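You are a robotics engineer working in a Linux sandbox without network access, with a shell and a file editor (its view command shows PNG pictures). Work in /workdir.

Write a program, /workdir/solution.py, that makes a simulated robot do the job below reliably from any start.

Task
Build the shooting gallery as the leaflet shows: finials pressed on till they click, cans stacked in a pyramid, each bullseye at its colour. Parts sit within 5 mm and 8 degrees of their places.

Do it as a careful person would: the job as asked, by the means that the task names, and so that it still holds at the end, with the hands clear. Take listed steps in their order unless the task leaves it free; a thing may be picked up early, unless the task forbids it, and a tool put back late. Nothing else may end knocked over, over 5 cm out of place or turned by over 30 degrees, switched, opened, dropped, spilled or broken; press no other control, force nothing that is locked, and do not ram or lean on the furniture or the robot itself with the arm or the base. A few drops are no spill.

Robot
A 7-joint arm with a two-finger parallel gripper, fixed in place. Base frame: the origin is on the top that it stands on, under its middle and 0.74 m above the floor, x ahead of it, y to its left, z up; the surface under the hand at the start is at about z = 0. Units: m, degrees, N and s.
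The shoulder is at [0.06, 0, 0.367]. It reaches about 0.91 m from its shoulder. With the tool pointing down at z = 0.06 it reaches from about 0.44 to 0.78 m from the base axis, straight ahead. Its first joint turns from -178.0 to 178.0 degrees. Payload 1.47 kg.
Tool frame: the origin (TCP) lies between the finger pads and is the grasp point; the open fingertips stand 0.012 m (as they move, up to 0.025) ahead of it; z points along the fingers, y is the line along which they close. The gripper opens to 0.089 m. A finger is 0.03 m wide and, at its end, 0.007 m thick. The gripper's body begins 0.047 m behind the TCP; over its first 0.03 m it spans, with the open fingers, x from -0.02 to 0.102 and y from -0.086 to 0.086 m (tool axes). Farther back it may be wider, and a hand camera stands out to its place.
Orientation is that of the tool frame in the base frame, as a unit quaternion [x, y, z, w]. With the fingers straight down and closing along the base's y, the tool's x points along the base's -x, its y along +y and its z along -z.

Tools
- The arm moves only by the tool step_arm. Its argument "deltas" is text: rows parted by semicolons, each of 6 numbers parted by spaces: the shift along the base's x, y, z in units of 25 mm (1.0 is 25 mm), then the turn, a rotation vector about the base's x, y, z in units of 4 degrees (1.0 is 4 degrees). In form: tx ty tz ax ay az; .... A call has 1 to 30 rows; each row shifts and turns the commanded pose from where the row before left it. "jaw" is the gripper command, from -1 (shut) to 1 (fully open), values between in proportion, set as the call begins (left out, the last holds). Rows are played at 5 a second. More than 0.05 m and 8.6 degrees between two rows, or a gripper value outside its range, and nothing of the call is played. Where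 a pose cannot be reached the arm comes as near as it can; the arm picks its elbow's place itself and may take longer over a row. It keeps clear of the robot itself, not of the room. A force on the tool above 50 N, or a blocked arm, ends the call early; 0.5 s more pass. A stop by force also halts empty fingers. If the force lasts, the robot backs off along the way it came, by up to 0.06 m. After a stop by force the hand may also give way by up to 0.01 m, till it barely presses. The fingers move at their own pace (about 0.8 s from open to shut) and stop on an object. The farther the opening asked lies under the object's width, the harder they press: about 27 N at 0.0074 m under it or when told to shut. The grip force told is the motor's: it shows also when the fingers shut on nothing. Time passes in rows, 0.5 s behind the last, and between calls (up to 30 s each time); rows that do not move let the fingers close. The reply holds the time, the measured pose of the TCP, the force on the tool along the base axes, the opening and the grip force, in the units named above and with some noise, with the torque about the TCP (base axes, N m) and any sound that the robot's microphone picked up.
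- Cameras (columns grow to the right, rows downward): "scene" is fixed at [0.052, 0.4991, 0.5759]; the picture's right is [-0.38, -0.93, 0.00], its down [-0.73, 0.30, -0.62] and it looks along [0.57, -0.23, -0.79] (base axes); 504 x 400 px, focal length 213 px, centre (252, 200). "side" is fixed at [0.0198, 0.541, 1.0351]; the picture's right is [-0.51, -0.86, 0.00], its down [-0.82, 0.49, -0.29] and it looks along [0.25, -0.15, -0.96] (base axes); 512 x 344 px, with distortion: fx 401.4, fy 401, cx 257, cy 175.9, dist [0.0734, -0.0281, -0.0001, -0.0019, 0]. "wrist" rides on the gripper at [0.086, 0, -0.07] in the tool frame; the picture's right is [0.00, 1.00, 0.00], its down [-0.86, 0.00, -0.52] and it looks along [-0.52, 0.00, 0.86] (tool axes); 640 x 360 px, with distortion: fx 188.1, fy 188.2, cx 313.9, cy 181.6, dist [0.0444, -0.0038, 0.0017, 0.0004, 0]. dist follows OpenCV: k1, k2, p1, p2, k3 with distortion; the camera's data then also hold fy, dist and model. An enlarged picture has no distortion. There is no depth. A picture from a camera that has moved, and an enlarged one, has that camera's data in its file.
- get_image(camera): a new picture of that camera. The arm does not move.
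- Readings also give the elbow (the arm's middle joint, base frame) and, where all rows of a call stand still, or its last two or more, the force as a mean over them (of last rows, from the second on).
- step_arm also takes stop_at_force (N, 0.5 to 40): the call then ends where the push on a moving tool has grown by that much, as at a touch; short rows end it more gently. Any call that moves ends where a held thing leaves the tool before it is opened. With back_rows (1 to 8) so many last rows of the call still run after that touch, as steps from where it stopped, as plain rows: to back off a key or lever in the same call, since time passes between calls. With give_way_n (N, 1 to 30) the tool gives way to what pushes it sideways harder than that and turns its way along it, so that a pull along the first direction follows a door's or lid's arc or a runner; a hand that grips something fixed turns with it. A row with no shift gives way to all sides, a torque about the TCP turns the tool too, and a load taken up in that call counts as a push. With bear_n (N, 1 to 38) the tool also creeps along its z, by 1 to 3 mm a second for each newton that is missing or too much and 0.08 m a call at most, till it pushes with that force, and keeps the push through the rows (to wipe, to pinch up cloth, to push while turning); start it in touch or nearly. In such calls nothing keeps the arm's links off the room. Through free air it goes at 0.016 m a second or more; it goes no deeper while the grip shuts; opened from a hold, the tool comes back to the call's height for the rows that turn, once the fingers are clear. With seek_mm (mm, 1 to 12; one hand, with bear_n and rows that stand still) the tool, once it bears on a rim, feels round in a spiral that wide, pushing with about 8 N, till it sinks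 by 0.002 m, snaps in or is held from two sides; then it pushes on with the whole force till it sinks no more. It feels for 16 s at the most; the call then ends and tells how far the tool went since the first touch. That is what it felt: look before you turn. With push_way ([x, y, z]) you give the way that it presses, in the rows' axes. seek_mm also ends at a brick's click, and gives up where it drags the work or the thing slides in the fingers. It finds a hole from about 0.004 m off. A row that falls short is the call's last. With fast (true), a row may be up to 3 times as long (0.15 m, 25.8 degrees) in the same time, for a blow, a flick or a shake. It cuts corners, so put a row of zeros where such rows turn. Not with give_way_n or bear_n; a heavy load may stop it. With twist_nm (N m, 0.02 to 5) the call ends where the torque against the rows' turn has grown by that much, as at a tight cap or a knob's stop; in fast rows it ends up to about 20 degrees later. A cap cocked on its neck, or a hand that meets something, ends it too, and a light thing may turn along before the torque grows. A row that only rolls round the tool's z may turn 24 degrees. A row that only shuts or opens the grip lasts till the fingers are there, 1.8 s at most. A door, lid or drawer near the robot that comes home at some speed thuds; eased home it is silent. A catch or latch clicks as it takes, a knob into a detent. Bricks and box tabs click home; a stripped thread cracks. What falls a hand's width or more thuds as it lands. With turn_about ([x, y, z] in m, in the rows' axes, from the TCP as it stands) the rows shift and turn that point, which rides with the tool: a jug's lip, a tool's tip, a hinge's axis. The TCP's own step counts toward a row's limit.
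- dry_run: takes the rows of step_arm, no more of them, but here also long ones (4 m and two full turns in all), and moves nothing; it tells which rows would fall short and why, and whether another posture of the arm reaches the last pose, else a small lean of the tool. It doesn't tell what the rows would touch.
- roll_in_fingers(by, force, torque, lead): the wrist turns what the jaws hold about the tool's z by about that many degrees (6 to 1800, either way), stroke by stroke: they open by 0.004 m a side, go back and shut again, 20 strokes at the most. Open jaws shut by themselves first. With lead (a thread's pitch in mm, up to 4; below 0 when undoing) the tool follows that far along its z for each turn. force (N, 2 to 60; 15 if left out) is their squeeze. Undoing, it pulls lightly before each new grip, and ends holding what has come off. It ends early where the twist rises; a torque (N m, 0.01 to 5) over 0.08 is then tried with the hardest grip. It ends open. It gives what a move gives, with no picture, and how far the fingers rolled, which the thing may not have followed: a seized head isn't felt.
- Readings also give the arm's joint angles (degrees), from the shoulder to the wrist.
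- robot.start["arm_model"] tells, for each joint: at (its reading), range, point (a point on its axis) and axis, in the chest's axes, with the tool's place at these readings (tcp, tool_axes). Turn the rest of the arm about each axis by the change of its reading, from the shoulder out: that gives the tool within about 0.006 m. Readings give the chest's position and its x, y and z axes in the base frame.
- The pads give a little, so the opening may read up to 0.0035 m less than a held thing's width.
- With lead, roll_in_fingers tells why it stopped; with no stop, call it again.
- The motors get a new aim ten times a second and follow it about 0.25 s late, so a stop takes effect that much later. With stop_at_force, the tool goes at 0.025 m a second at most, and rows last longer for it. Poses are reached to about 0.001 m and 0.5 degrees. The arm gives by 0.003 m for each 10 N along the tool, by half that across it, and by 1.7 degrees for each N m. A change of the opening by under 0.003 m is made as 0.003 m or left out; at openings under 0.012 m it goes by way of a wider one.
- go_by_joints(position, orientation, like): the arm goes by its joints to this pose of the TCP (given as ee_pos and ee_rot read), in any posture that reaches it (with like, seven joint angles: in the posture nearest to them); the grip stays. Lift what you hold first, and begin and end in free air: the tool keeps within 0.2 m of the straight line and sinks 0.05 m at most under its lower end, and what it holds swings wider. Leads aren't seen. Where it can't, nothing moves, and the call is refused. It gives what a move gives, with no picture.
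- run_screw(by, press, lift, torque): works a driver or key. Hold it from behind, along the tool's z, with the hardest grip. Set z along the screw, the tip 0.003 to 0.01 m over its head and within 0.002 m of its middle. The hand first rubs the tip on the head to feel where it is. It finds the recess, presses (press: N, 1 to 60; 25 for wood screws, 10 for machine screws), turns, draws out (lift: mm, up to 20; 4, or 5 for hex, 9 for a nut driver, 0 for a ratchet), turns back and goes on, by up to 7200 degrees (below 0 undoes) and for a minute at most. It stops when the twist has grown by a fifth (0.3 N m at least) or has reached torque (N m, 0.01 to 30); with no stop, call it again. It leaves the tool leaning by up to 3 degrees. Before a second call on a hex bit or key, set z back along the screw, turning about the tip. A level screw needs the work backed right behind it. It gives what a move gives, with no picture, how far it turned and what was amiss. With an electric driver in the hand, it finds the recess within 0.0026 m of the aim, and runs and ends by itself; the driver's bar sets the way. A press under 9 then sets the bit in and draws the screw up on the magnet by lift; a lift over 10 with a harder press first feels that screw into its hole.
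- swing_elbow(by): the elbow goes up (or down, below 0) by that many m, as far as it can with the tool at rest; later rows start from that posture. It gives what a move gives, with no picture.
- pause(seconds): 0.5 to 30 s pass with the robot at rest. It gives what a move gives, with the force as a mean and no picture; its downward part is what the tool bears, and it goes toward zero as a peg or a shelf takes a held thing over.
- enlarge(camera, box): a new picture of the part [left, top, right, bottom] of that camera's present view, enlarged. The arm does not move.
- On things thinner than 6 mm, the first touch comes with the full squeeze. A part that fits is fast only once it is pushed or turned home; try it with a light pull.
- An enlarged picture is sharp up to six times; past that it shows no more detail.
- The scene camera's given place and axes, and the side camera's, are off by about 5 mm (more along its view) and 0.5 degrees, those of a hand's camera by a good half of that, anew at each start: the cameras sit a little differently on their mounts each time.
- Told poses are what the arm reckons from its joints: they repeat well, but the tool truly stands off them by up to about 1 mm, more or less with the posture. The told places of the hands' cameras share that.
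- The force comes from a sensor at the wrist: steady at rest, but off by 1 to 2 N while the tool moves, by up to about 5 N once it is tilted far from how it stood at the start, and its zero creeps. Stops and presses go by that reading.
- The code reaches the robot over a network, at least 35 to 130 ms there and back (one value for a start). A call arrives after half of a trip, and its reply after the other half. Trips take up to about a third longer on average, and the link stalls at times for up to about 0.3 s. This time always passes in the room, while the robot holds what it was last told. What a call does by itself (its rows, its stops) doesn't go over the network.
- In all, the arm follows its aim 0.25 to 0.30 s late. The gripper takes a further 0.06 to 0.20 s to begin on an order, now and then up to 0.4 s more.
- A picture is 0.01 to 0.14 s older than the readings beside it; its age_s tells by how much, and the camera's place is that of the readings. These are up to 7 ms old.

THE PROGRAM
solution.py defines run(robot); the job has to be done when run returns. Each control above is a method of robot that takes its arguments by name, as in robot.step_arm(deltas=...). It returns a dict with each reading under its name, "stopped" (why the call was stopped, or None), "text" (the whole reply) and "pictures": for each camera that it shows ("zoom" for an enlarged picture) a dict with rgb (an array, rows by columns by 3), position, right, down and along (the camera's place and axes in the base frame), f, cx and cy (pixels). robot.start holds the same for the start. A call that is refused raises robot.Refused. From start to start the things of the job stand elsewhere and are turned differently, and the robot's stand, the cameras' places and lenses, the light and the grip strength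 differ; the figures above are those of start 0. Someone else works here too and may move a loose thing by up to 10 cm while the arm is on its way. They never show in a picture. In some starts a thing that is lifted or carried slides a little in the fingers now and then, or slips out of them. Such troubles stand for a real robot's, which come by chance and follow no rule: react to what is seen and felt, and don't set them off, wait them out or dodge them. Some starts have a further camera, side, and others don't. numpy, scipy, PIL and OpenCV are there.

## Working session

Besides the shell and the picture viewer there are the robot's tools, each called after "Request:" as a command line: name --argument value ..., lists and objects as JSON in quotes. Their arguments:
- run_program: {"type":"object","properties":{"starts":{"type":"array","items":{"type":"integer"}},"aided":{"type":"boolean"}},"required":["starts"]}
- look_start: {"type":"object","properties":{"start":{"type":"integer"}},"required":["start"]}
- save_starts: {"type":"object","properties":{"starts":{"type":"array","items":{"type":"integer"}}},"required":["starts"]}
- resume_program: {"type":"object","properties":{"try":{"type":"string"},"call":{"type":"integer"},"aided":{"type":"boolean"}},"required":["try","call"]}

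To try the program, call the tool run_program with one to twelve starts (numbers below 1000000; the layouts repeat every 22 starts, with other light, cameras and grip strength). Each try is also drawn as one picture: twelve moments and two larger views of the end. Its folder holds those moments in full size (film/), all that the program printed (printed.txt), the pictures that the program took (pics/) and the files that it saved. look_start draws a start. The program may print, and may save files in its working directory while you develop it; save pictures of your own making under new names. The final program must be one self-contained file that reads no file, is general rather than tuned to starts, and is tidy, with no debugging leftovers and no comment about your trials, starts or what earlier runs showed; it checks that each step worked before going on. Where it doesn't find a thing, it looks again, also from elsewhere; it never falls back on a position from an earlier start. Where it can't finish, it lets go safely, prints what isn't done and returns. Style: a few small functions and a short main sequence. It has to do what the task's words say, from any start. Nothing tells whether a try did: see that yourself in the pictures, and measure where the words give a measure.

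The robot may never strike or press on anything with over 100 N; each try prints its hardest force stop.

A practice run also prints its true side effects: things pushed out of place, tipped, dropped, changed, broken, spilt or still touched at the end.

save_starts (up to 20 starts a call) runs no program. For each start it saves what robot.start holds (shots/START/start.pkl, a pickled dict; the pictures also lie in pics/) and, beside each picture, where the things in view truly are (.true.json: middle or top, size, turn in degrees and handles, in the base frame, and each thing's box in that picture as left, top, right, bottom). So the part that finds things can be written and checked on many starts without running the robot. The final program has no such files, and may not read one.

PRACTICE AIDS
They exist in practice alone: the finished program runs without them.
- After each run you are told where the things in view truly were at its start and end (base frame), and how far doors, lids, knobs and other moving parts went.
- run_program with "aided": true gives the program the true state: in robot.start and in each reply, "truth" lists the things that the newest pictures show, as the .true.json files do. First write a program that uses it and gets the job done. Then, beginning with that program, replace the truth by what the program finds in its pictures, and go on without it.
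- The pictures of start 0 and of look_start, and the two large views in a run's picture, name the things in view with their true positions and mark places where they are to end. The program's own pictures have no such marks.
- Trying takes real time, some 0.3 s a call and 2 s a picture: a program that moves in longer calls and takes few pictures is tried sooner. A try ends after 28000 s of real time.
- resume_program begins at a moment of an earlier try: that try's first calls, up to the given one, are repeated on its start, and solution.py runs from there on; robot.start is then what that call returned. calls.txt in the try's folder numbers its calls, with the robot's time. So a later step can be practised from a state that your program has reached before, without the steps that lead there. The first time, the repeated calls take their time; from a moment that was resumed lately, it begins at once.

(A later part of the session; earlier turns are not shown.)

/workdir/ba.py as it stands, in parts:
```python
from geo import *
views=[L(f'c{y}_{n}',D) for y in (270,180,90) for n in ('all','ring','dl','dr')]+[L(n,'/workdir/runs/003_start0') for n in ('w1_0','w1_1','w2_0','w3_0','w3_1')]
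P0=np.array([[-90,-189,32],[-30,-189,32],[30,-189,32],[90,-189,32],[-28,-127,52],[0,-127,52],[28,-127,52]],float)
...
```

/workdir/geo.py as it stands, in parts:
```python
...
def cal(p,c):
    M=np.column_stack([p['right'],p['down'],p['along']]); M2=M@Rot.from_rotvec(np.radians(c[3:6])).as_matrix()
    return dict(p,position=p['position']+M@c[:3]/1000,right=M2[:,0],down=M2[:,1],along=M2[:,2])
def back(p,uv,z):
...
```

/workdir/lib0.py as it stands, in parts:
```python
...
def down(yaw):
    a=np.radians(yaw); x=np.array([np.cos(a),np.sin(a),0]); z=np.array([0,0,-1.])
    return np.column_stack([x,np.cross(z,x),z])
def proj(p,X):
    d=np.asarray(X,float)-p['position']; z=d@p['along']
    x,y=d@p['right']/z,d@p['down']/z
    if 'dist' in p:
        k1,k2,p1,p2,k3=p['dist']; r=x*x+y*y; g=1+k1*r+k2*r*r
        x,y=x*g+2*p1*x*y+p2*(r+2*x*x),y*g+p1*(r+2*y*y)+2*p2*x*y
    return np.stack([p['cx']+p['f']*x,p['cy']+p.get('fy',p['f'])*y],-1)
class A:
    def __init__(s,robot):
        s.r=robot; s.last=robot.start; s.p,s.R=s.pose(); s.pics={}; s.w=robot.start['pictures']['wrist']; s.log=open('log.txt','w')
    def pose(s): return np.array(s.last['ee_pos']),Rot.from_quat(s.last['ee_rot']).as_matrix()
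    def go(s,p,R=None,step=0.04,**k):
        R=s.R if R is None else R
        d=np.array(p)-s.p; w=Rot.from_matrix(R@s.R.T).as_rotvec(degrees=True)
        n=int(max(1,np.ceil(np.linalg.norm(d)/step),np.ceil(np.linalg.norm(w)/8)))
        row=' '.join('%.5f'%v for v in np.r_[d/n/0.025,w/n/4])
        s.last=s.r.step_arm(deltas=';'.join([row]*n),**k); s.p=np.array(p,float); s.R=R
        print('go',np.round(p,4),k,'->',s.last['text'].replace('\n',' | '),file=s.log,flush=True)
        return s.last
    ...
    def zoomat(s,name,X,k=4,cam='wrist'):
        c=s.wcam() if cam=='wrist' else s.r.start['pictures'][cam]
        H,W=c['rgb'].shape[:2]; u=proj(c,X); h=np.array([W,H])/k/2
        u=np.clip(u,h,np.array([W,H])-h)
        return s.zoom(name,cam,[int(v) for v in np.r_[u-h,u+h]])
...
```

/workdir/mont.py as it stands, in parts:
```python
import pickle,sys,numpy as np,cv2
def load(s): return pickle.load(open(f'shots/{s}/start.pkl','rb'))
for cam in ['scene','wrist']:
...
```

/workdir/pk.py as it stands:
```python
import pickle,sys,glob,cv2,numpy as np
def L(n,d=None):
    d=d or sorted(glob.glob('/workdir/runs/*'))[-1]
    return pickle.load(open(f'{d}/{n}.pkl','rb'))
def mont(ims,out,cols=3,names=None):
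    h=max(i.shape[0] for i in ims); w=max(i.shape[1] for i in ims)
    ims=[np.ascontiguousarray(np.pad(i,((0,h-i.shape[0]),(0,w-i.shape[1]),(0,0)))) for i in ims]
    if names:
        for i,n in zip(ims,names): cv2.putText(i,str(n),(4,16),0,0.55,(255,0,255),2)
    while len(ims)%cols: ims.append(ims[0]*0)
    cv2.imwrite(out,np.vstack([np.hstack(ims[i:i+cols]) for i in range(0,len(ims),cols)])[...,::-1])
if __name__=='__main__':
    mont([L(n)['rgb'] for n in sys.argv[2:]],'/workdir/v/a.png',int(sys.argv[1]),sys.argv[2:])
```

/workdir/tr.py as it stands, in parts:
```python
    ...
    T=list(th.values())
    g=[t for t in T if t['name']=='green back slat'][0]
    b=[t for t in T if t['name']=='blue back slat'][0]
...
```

View /workdir/v/a.png

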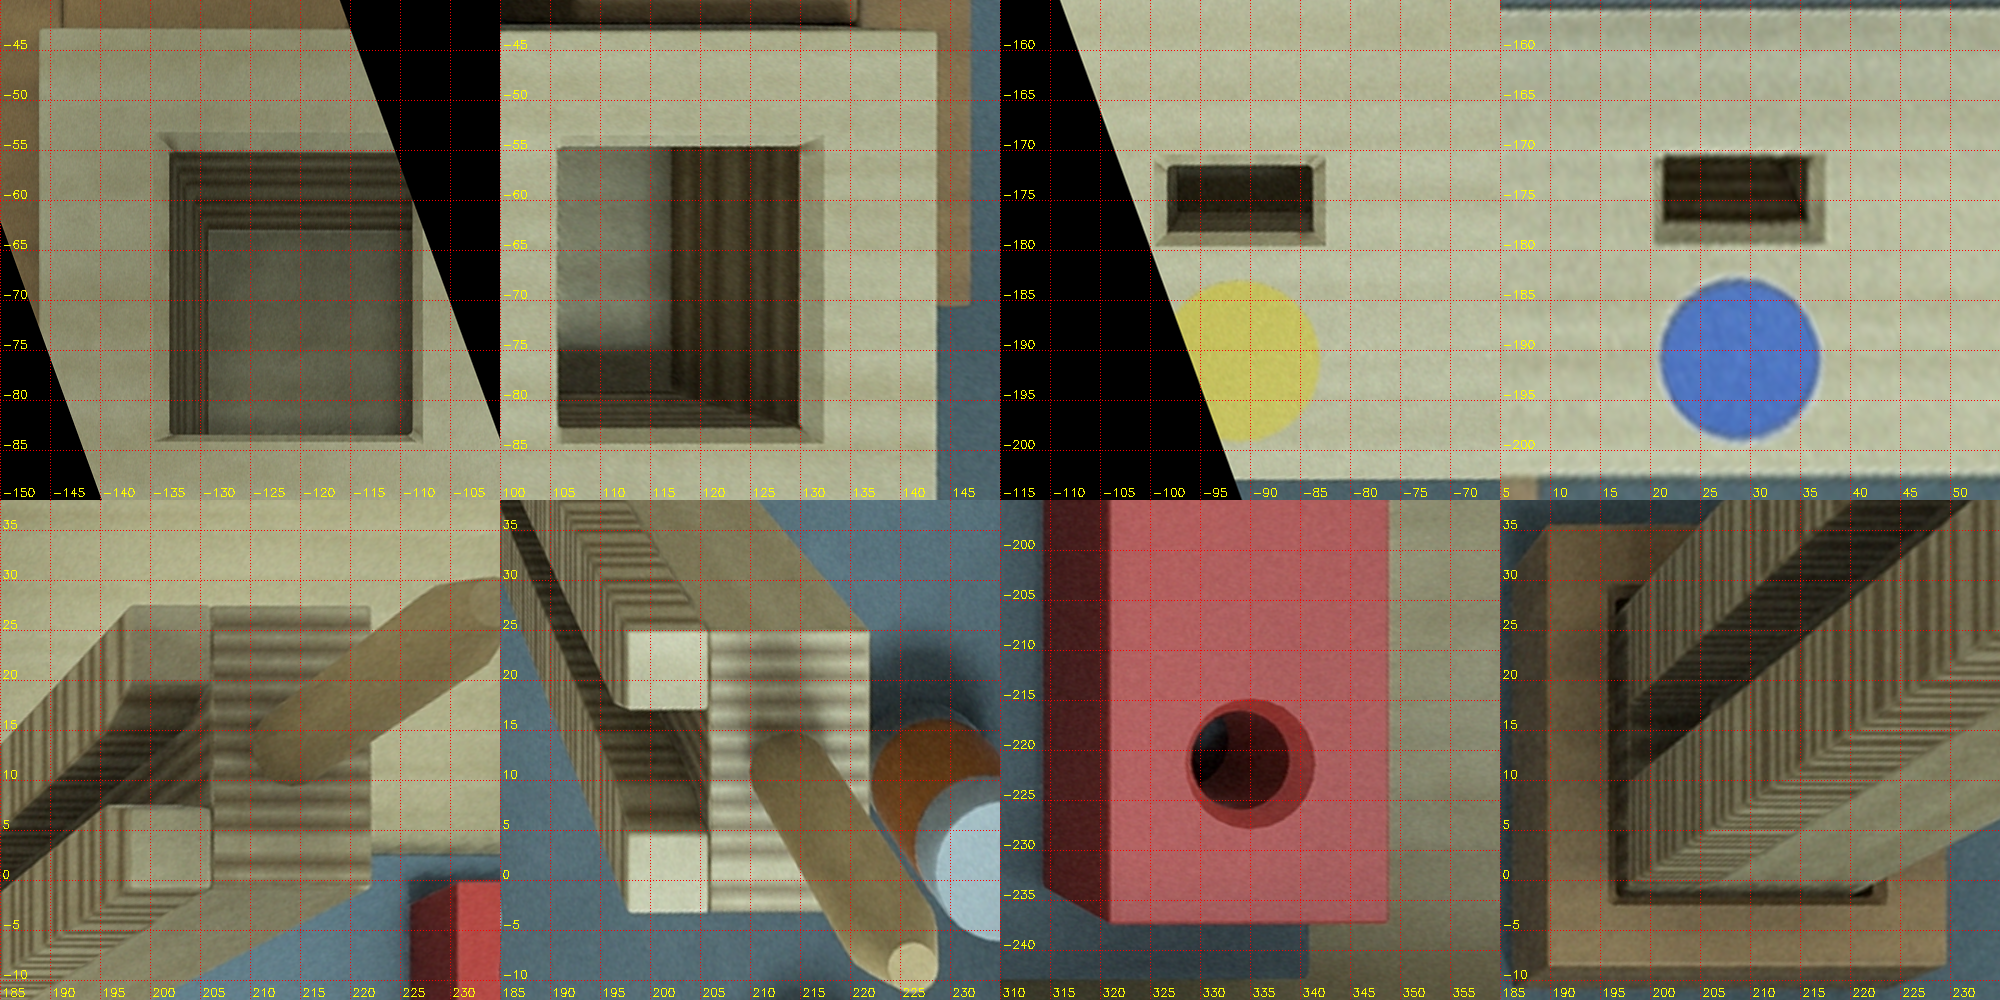

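```bash
cd /workdir; cat > t.py <<'E'
from geo import *
d='/workdir/runs/004_start0'
g=lambda im:(255*(im/255.)**0.55).astype(np.uint8)
ims=[g(L(n,d)['rgb']) for n in ['jz1.0','jz0.0','jz-0.5','jz-0.8']]+[g(L(n,'/workdir/runs/003_start0')['rgb']) for n in ['w0_4','w0_5']]
mont(ims,'v/a.png',3)
ims=[]
for s,cam,z in [(0,'side',100),(3,'side',8),(5,'side',100),(17,'side',8)]:
    p=pickle.load(open(f'shots/{s}/start.pkl','rb'))['pictures'][cam]
    import json
    g_=[t for t in json.load(open(f'shots/{s}/pics/000_scene.true.json'))['things'] if t['name']=='green back slat'][0]
    a=np.radians(g_['yaw']); R=Rot.from_rotvec([0,0,a]).as_matrix(); o=np.r_[g_['centre'][:2],0]
    u,v=np.meshgrid(np.arange(-600,700,1.4),np.arange(450,-500,-1.4))
    X=np.stack([u,v-123,u*0+z],-1)/1000@R.T+o
    m=proj(p,X).astype(np.float32); im=cv2.remap(p['rgb'],m[...,0],m[...,1],cv2.INTER_CUBIC)
    for k in range(-600,700,100): x=int((k+600)/1.4); im[::3,x]=(255,0,0); cv2.putText(im,str(k),(x,670),0,.4,(255,255,0))
    for k in range(-400,450,100): y=int((450-k)/1.4); im[y,::3]=(255,0,0); cv2.putText(im,str(k),(0,y),0,.4,(255,255,0))
    ims.append(im)
mont(ims,'v/b.png',2,['0 z100','3 z8','5 z100','17 z8'])
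E
python3 t.py
```

```text
(no output)
```

View /workdir/v/a.png

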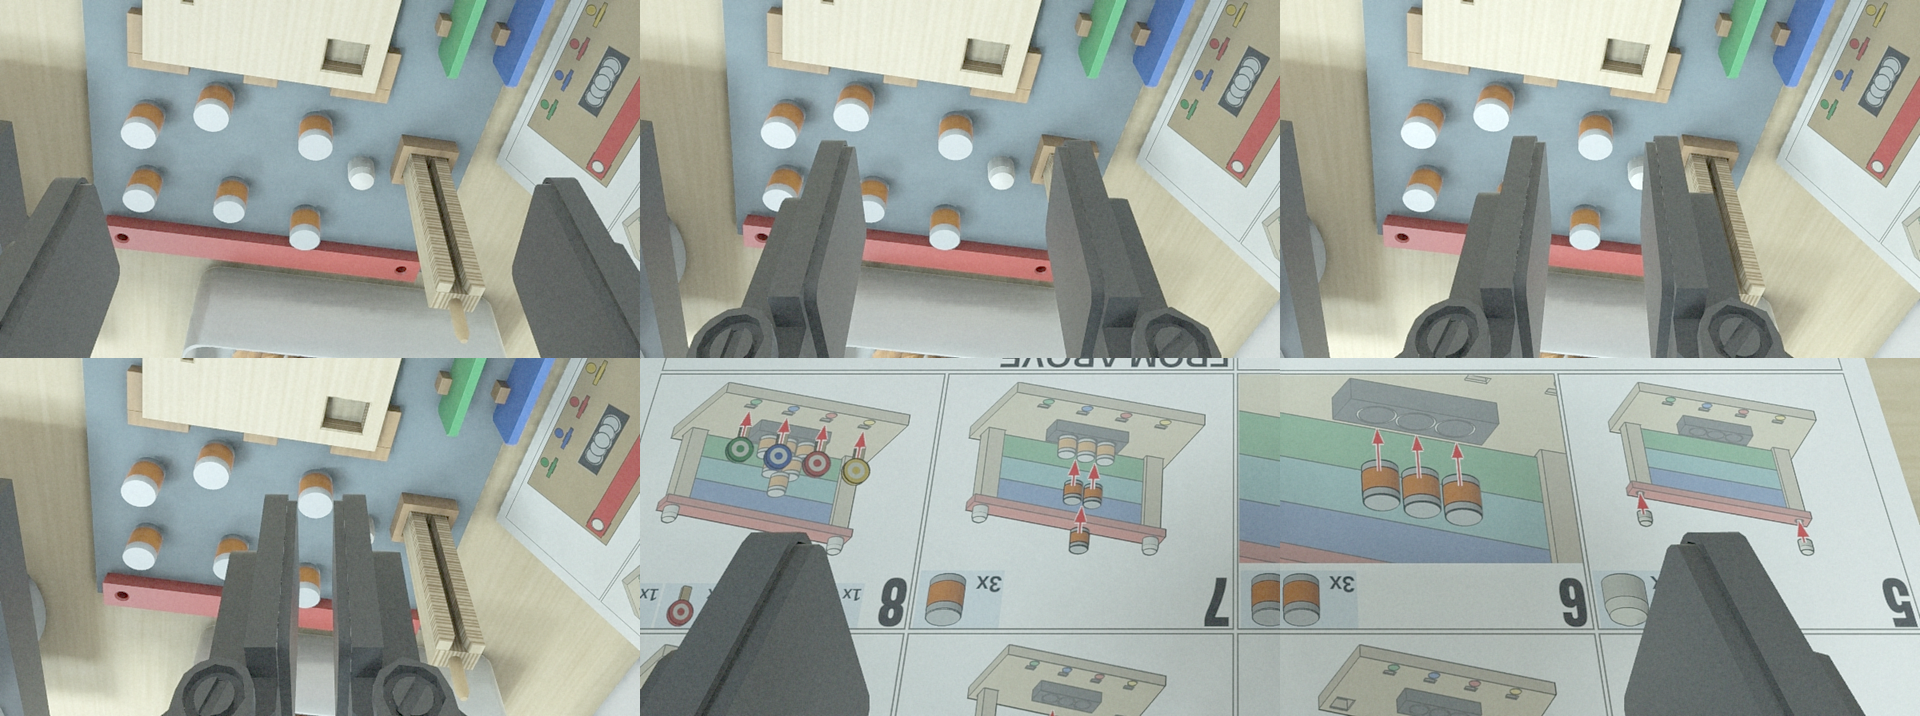

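View /workdir/v/b.png

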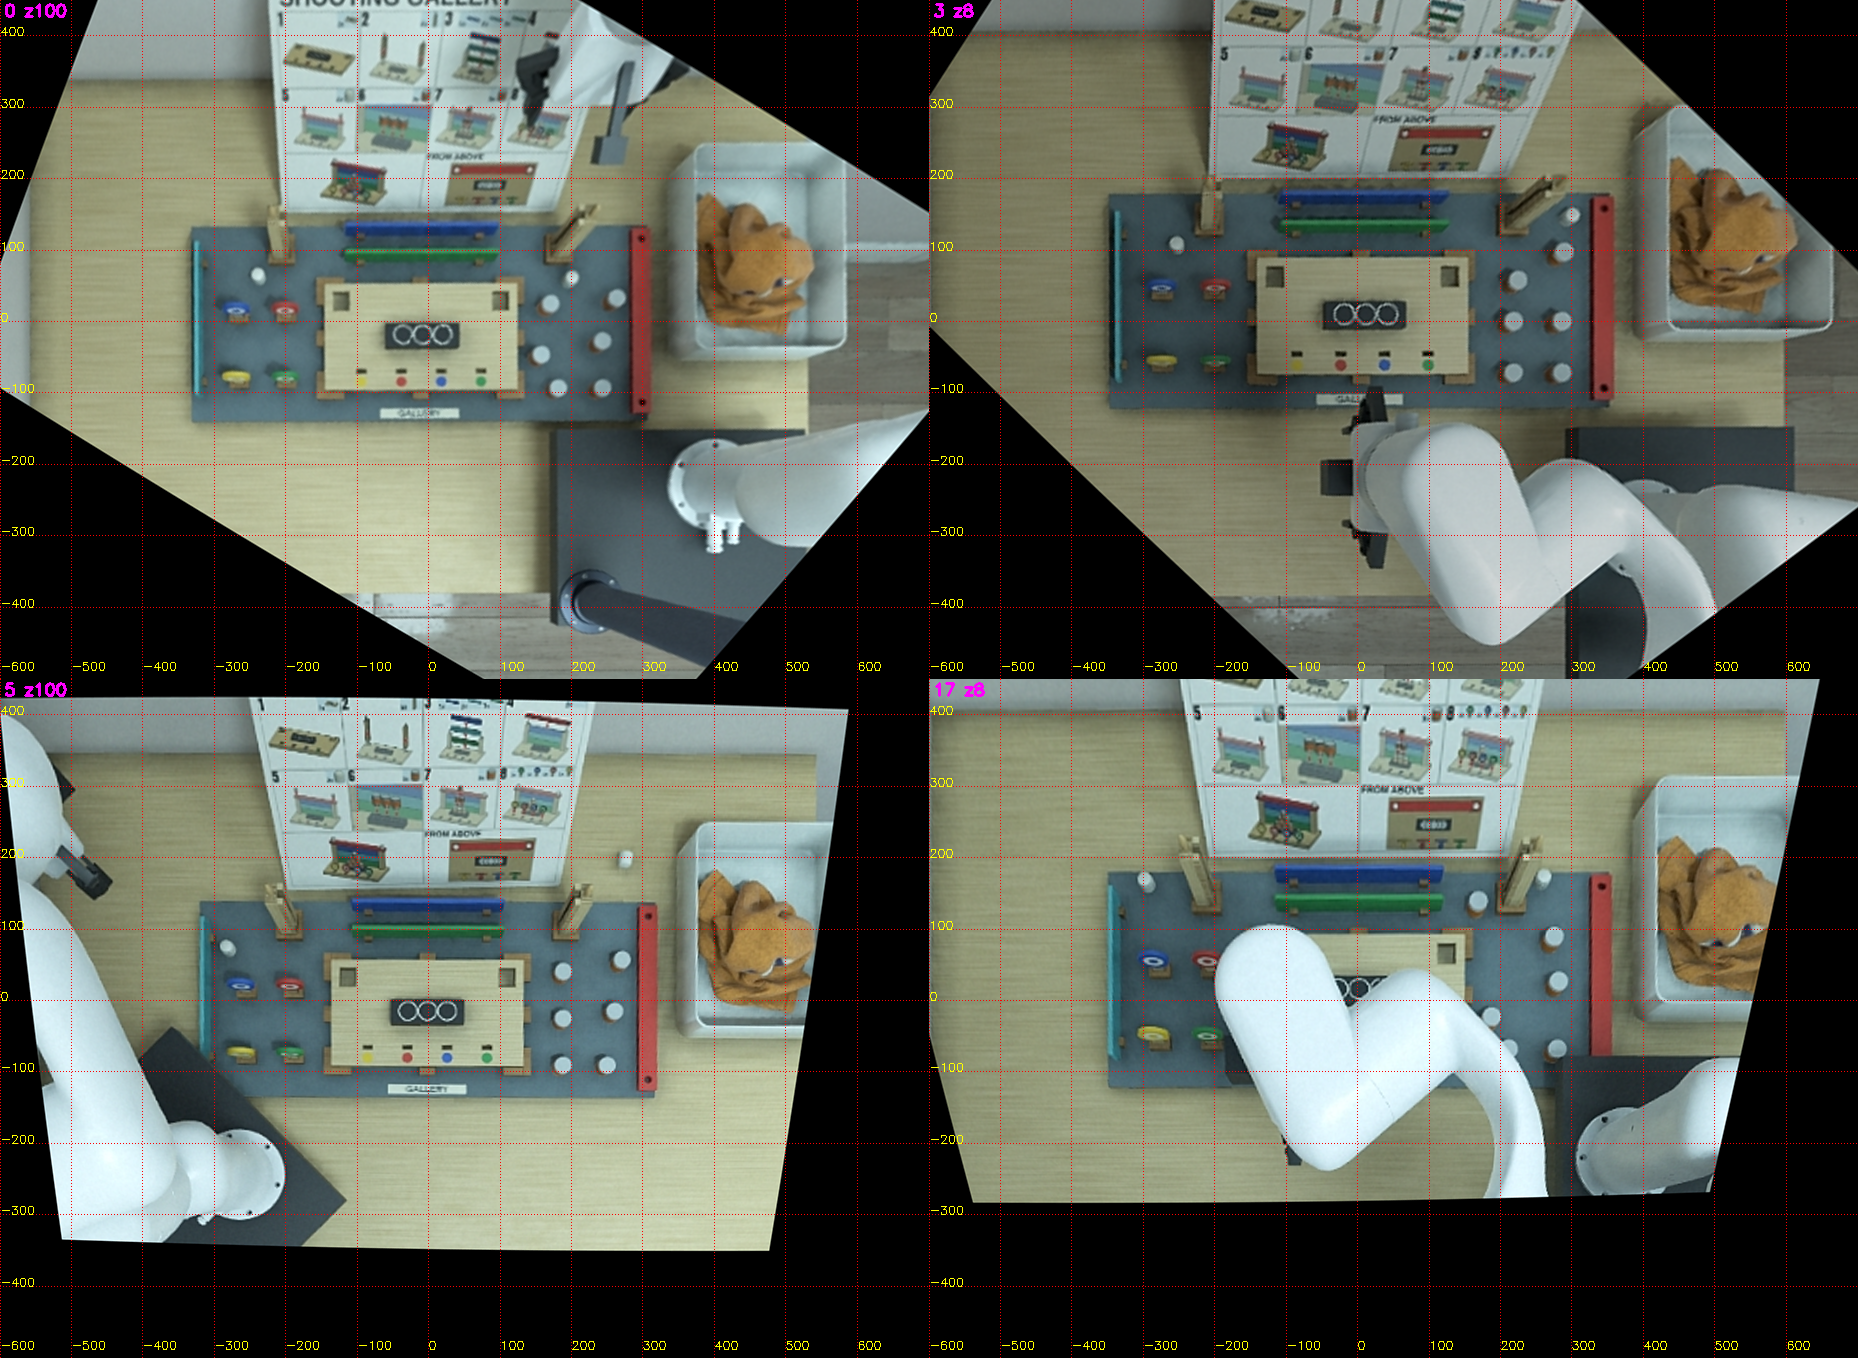

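```bash
cd /workdir; cat >> geo.py <<'E'
import json
def startinfo(s):
    d=pickle.load(open(f'/workdir/shots/{s}/start.pkl','rb'))
    T=[t for f in glob.glob(f'/workdir/shots/{s}/pics/*.true.json') for t in json.load(open(f))['things']]
    g=[t for t in T if t['name']=='green back slat'][0]
    R=Rot.from_rotvec([0,0,np.radians(g['yaw'])]).as_matrix(); o=np.r_[g['centre'][:2],0]-R@[0,.123,0]
    return d,R,o
E
cat > t.py <<'E'
from geo import *
ims=[]
def loop(im,p,P,k,col):
    P=np.array(P,float); P=np.concatenate([np.linspace(a,b,30) for a,b in zip(P,np.roll(P,-1,0))])
    for u in proj(p,P)*k+k/2: cv2.circle(im,(int(u[0]),int(u[1])),1,col,-1)
for s,cam,box in [(9,'scene',[0,90,504,380]),(2,'scene',[0,110,504,400]),(8,'scene',[0,110,504,400]),(0,'wrist',[0,0,640,360])]:
    d,R,o=startinfo(s); p=d['pictures'][cam]; k=1.9 if cam=='scene' else 1.5
    im=cv2.resize(p['rgb'],None,fx=k,fy=k,interpolation=cv2.INTER_CUBIC)
    W=lambda P:np.array(P)/1000@R.T+o
    for z in (100,75): loop(im,p,np.array([[-140,-132,z],[140,-132,z],[140,215,z],[-140,215,z]])/1000,k,(255,0,0))
    loop(im,p,W([[378,-40,85],[610,-40,85],[610,270,85],[378,270,85]]),k,(255,0,255))
    loop(im,p,W([[-210,202,10],[210,202,10],[210,350,300],[-210,350,300]]),k,(0,255,0))
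    ims.append(im[int(box[1]*k):int(box[3]*k)])
mont(ims,'v/a.png',2)
E
python3 t.py
```

```text
Traceback (most recent call last):
  File "/workdir/t.py", line 10, in <module>
    for z in (100,75): loop(im,p,np.array([[-140,-132,z],[140,-132,z],[140,215,z],[-140,215,z]])/1000,k,(255,0,0))
                       ~~~~^^^^^^^^^^^^^^^^^^^^^^^^^^^^^^^^^^^^^^^^^^^^^^^^^^^^^^^^^^^^^^^^^^^^^^^^^^^^^^^^^^^^^^^
  File "/workdir/t.py", line 5, in loop
    for u in proj(p,P)*k+k/2: cv2.circle(im,(int(u[0]),int(u[1])),1,col,-1)
                              ~~~~~~~~~~^^^^^^^^^^^^^^^^^^^^^^^^^^^^^^^^^^^
cv2.error: OpenCV(4.12.0) :-1: error: (-5:Bad argument) in function 'circle'
> Overload resolution failed:
>  - Can't parse 'center'. Sequence item with index 0 has a wrong type
>  - Can't parse 'center'. Sequence item with index 0 has a wrong type
```

View /workdir/v/a.png

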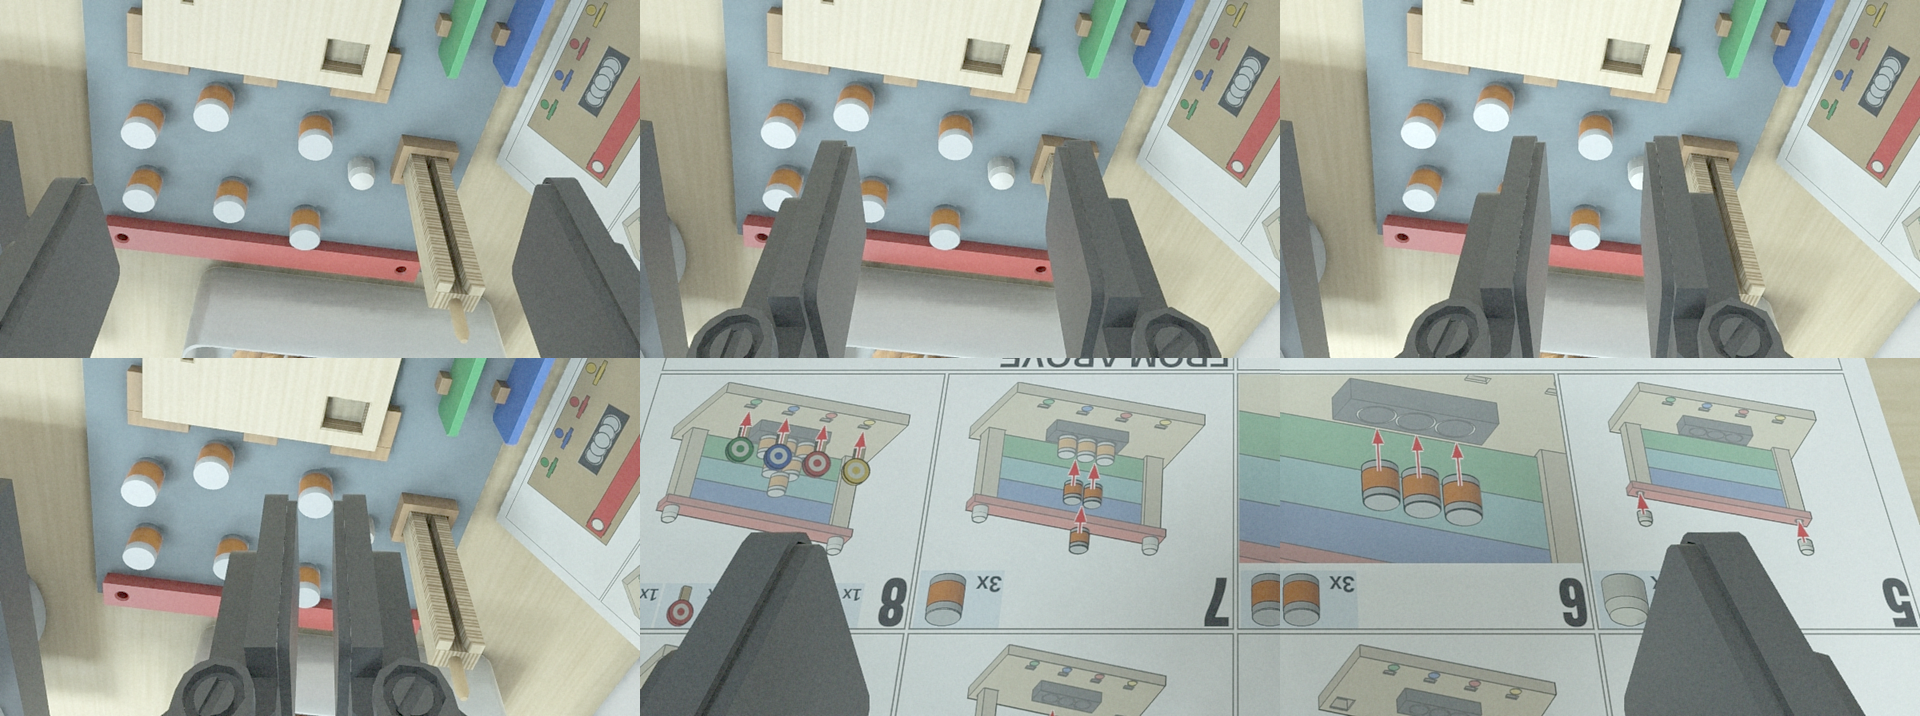

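```bash
cd /workdir; sed -i 's/for u in proj(p,P)\*k+k\/2:/for u in np.clip(proj(p,P)*k+k\/2,-9,3000):/' t.py; python3 t.py
```

```text
(no output)
```

View /workdir/v/a.png

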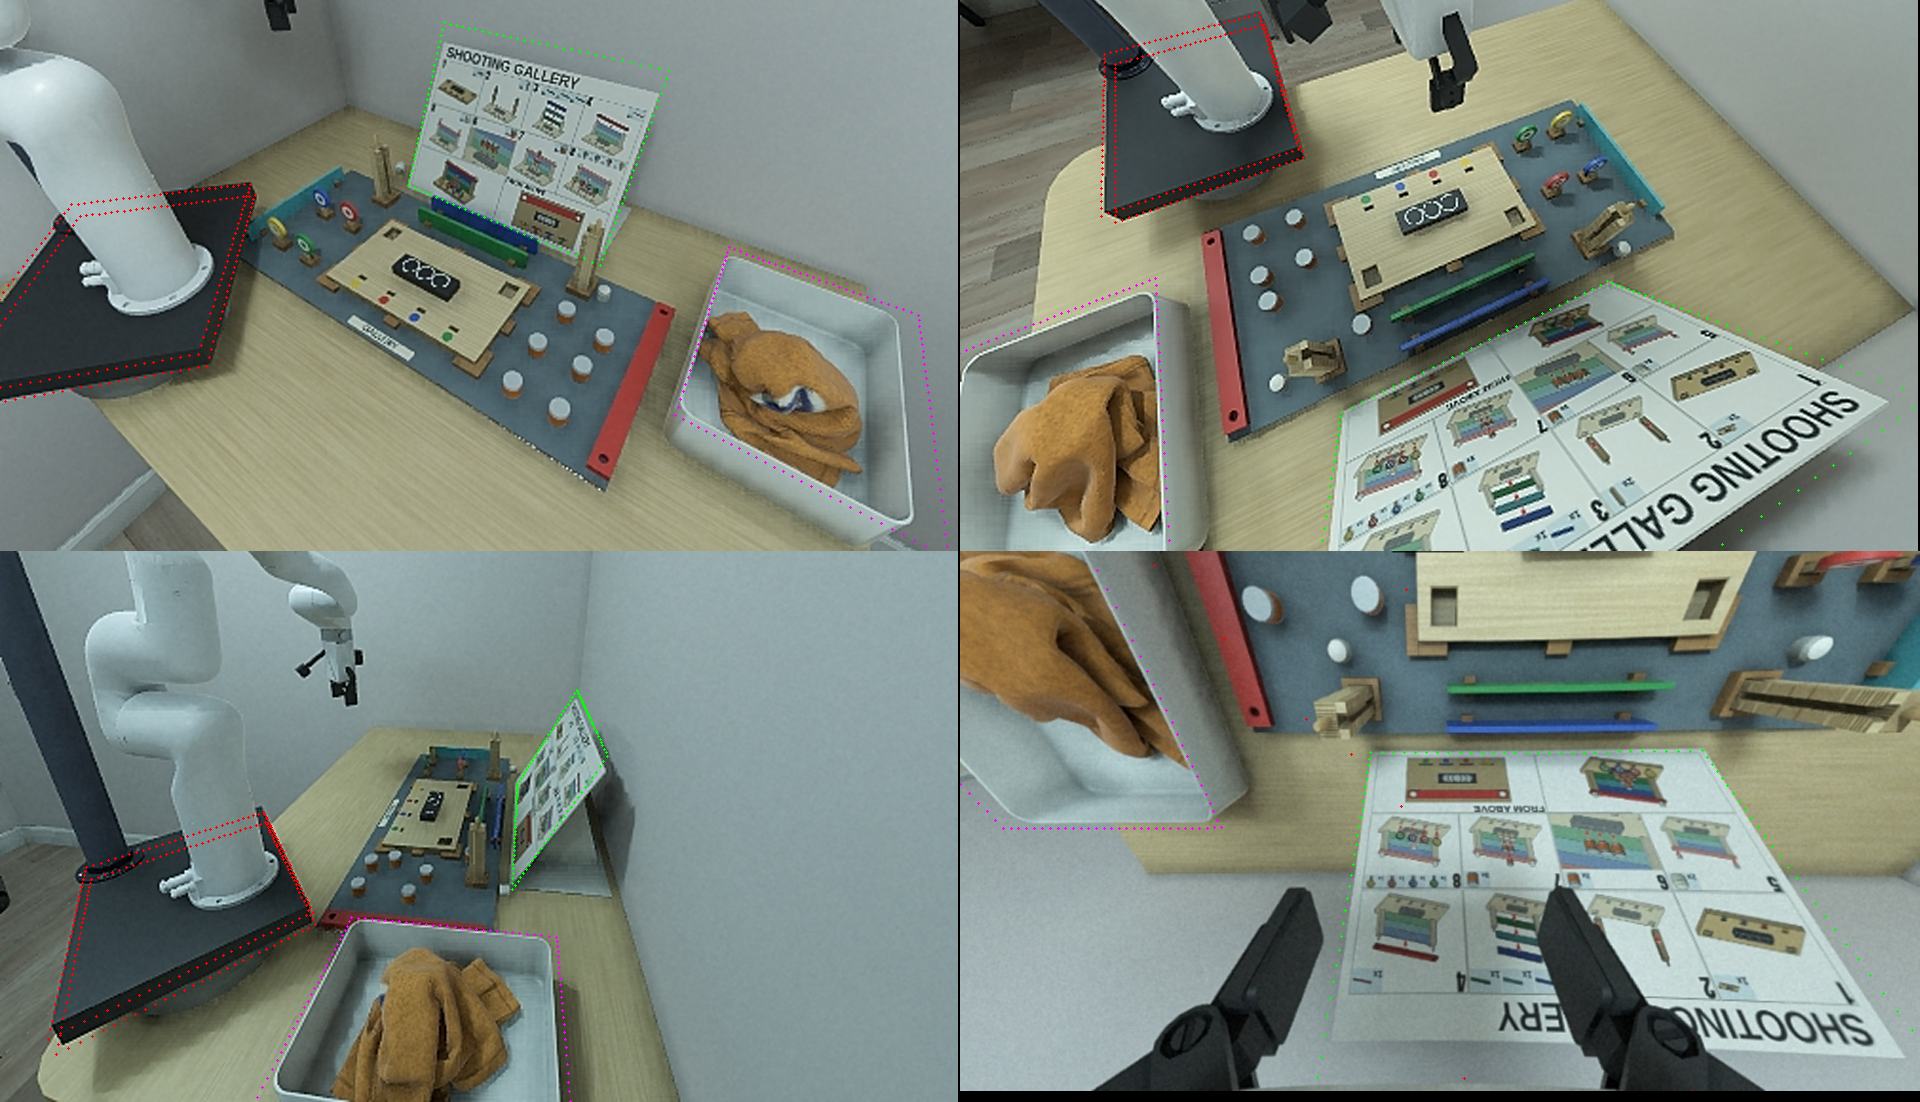

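```bash
cd /workdir; cat lib0.py > solution.py; cat >> solution.py <<'E'
def K(x,y,z): return np.array([0.287+y/1000,0.395-x/1000,z/1000])
def run(robot):
    a=A(robot)
    a.go(K(0,0,200),down(140))
    # fingers against the plate, at several openings
    a.go(K(0,-30,90),down(90))
    for j in [1,0.5,0,-0.25,-0.44,-0.85]:
        a.go(a.p,jaw=j); a.go(a.p); h=a.last['opening']/2
        P,R=a.pose()
        a.zoomat('fl%.2f'%j,P+R@[0,-h,0.012],5); a.zoomat('fr%.2f'%j,P+R@[0,h,0.012],5)
    a.go(K(0,0,220),down(90),jaw=1)
    a.go(K(230,50,220),down(90)); a.go(a.p)
    a.zoomat('tub0',K(380,60,70),3); a.zoomat('tub0b',K(380,-30,70),3); a.zoomat('plate0',K(280,-150,90),3)
    a.go(K(300,100,220),down(0)); a.go(a.p)
    a.zoomat('tub1',K(380,60,70),3); a.zoomat('tub1b',K(380,-30,70),3); a.zoomat('plate1',K(280,-150,90),3)
    a.go(K(350,100,220),down(-90)); a.go(a.p)
    a.zoomat('tub2',K(380,60,70),3); a.zoomat('tub2b',K(380,-30,70),3)
    # side-on outline for the scene camera
    c=robot.start['pictures']['scene']
    a.go([0.42,0.349,0.33],down(-22.3))
    R=Rot.from_rotvec(np.radians(-32)*c['right']).as_matrix()@down(-22.3)
    if R[:,2]@[0.925,-0.379,0]>0: R=Rot.from_rotvec(np.radians(32)*c['right']).as_matrix()@down(-22.3)
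    a.go([0.38,0.365,0.33],R)
    for j in [1,-0.1,-0.44,-0.85]:
        a.go(a.p,jaw=j); a.zoomat('gF%.2f'%j,a.p-a.R[:,2]*.05,3,'scene')
    a.go(a.p,a.R@Rot.from_rotvec([0,0,-np.pi/2]).as_matrix(),jaw=-0.44); a.zoomat('gS',a.p-a.R[:,2]*.05,3,'scene')
E
```

```text
(no output)
```

Request:
run_program --starts '[0]'

```text
start 0: the program ran to its end; ended at 43 s after 53 calls; force stops 0; side effects: none; picture: runs/006_start0/film.png
truly, at the start (base frame, m): grooved post middle [0.423, 0.605, 0.086], turned -90.0 degrees; grooved post middle [0.423, 0.185, 0.086], turned 90.0 degrees; green back slat middle [0.41, 0.395, 0.029], turned -90.0 degrees; teal back slat middle [0.313, 0.73, 0.029], turned 0.0 degrees; blue back slat middle [0.45, 0.395, 0.029], turned -90.0 degrees; red roof beam middle [0.313, 0.06, 0.017], turned 0.0 degrees; yellow bullseye middle [0.223, 0.67, 0.043], turned -90.0 degrees; red bullseye middle [0.323, 0.598, 0.043], turned -90.0 degrees; blue bullseye middle [0.323, 0.67, 0.043], turned -90.0 degrees; green bullseye middle [0.223, 0.598, 0.043], turned -90.0 degrees; orange toy can middle [0.334, 0.203, 0.025], turned -13.0 degrees; orange toy can middle [0.342, 0.104, 0.025], turned -89.0 degrees; orange toy can middle [0.258, 0.217, 0.025], turned 163.0 degrees; orange toy can middle [0.278, 0.126, 0.025], turned -90.0 degrees; orange toy can middle [0.208, 0.192, 0.025], turned -90.0 degrees; orange toy can middle [0.208, 0.126, 0.025], turned -90.0 degrees
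truly, at the end (base frame, m): grooved post middle [0.423, 0.605, 0.086], turned -90.0 degrees; grooved post middle [0.423, 0.185, 0.086], turned 90.0 degrees; green back slat middle [0.41, 0.395, 0.029], turned -90.0 degrees; teal back slat middle [0.313, 0.73, 0.029], turned 0.0 degrees; blue back slat middle [0.45, 0.395, 0.029], turned -90.0 degrees; red roof beam middle [0.313, 0.06, 0.017], turned 0.0 degrees; yellow bullseye middle [0.223, 0.67, 0.043], turned -90.0 degrees; red bullseye middle [0.323, 0.598, 0.043], turned -90.0 degrees; blue bullseye middle [0.323, 0.67, 0.043], turned -90.0 degrees; green bullseye middle [0.223, 0.598, 0.043], turned -90.0 degrees; orange toy can middle [0.334, 0.203, 0.025], turned -13.0 degrees; orange toy can middle [0.342, 0.104, 0.025], turned -89.0 degrees; orange toy can middle [0.258, 0.217, 0.025], turned 163.0 degrees; orange toy can middle [0.278, 0.126, 0.025], turned -90.0 degrees; orange toy can middle [0.208, 0.192, 0.025], turned -90.0 degrees; orange toy can middle [0.208, 0.126, 0.025], turned -90.0 degrees
```

```bash
cd /workdir; cat > t.py <<'E'
from geo import *
ims=[]
for n in ['gF1.00','gF-0.10','gF-0.44','gF-0.85','gS']:
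    p=L(n); P,R=p['ee']
    ax=R[:,0] if n=='gS' else R[:,1]
    s=2.6; u,v=np.meshgrid(np.arange(-120*s,120*s)/s/1000,np.arange(-150*s,45*s)/s/1000)
    X=P+u[...,None]*ax+v[...,None]*R[:,2]
    m=proj(p,X).astype(np.float32); im=cv2.remap(p['rgb'],m[...,0],m[...,1],cv2.INTER_CUBIC)
    im=(255*(im/255.)**0.6).astype(np.uint8)
    for g in range(-100,120,20):
        x=int((g+120)*s); im[::2,x]=(255,0,0) if g else (0,255,0); cv2.putText(im,str(g),(x,500),0,.4,(0,0,255))
    for g in range(-140,45,20):
        y=int((g+150)*s); im[y,::2]=(255,0,0) if g else (0,255,0); cv2.putText(im,str(g),(0,y),0,.4,(0,0,255))
    ims.append(im); d=P-p['position']; print(n,p['opening'],R.T@d/np.linalg.norm(d))
mont(ims,'v/b.png',3)
E
python3 t.py; python3 pk.py 3 tub0 tub1 tub2 tub0b tub1b tub2b plate0 fl0.00 fr0.00
```

```text
gF1.00 0.0888 [ 0.99884996 -0.00411839  0.04776825]
gF-0.10 0.0405 [ 0.99883536 -0.00403057  0.04808   ]
gF-0.44 0.0252 [ 0.99883536 -0.00403057  0.04808   ]
gF-0.85 0.0063 [ 0.99882619 -0.00403027  0.04827001]
gS 0.0243 [8.79813723e-04 9.98730107e-01 5.03726008e-02]
```

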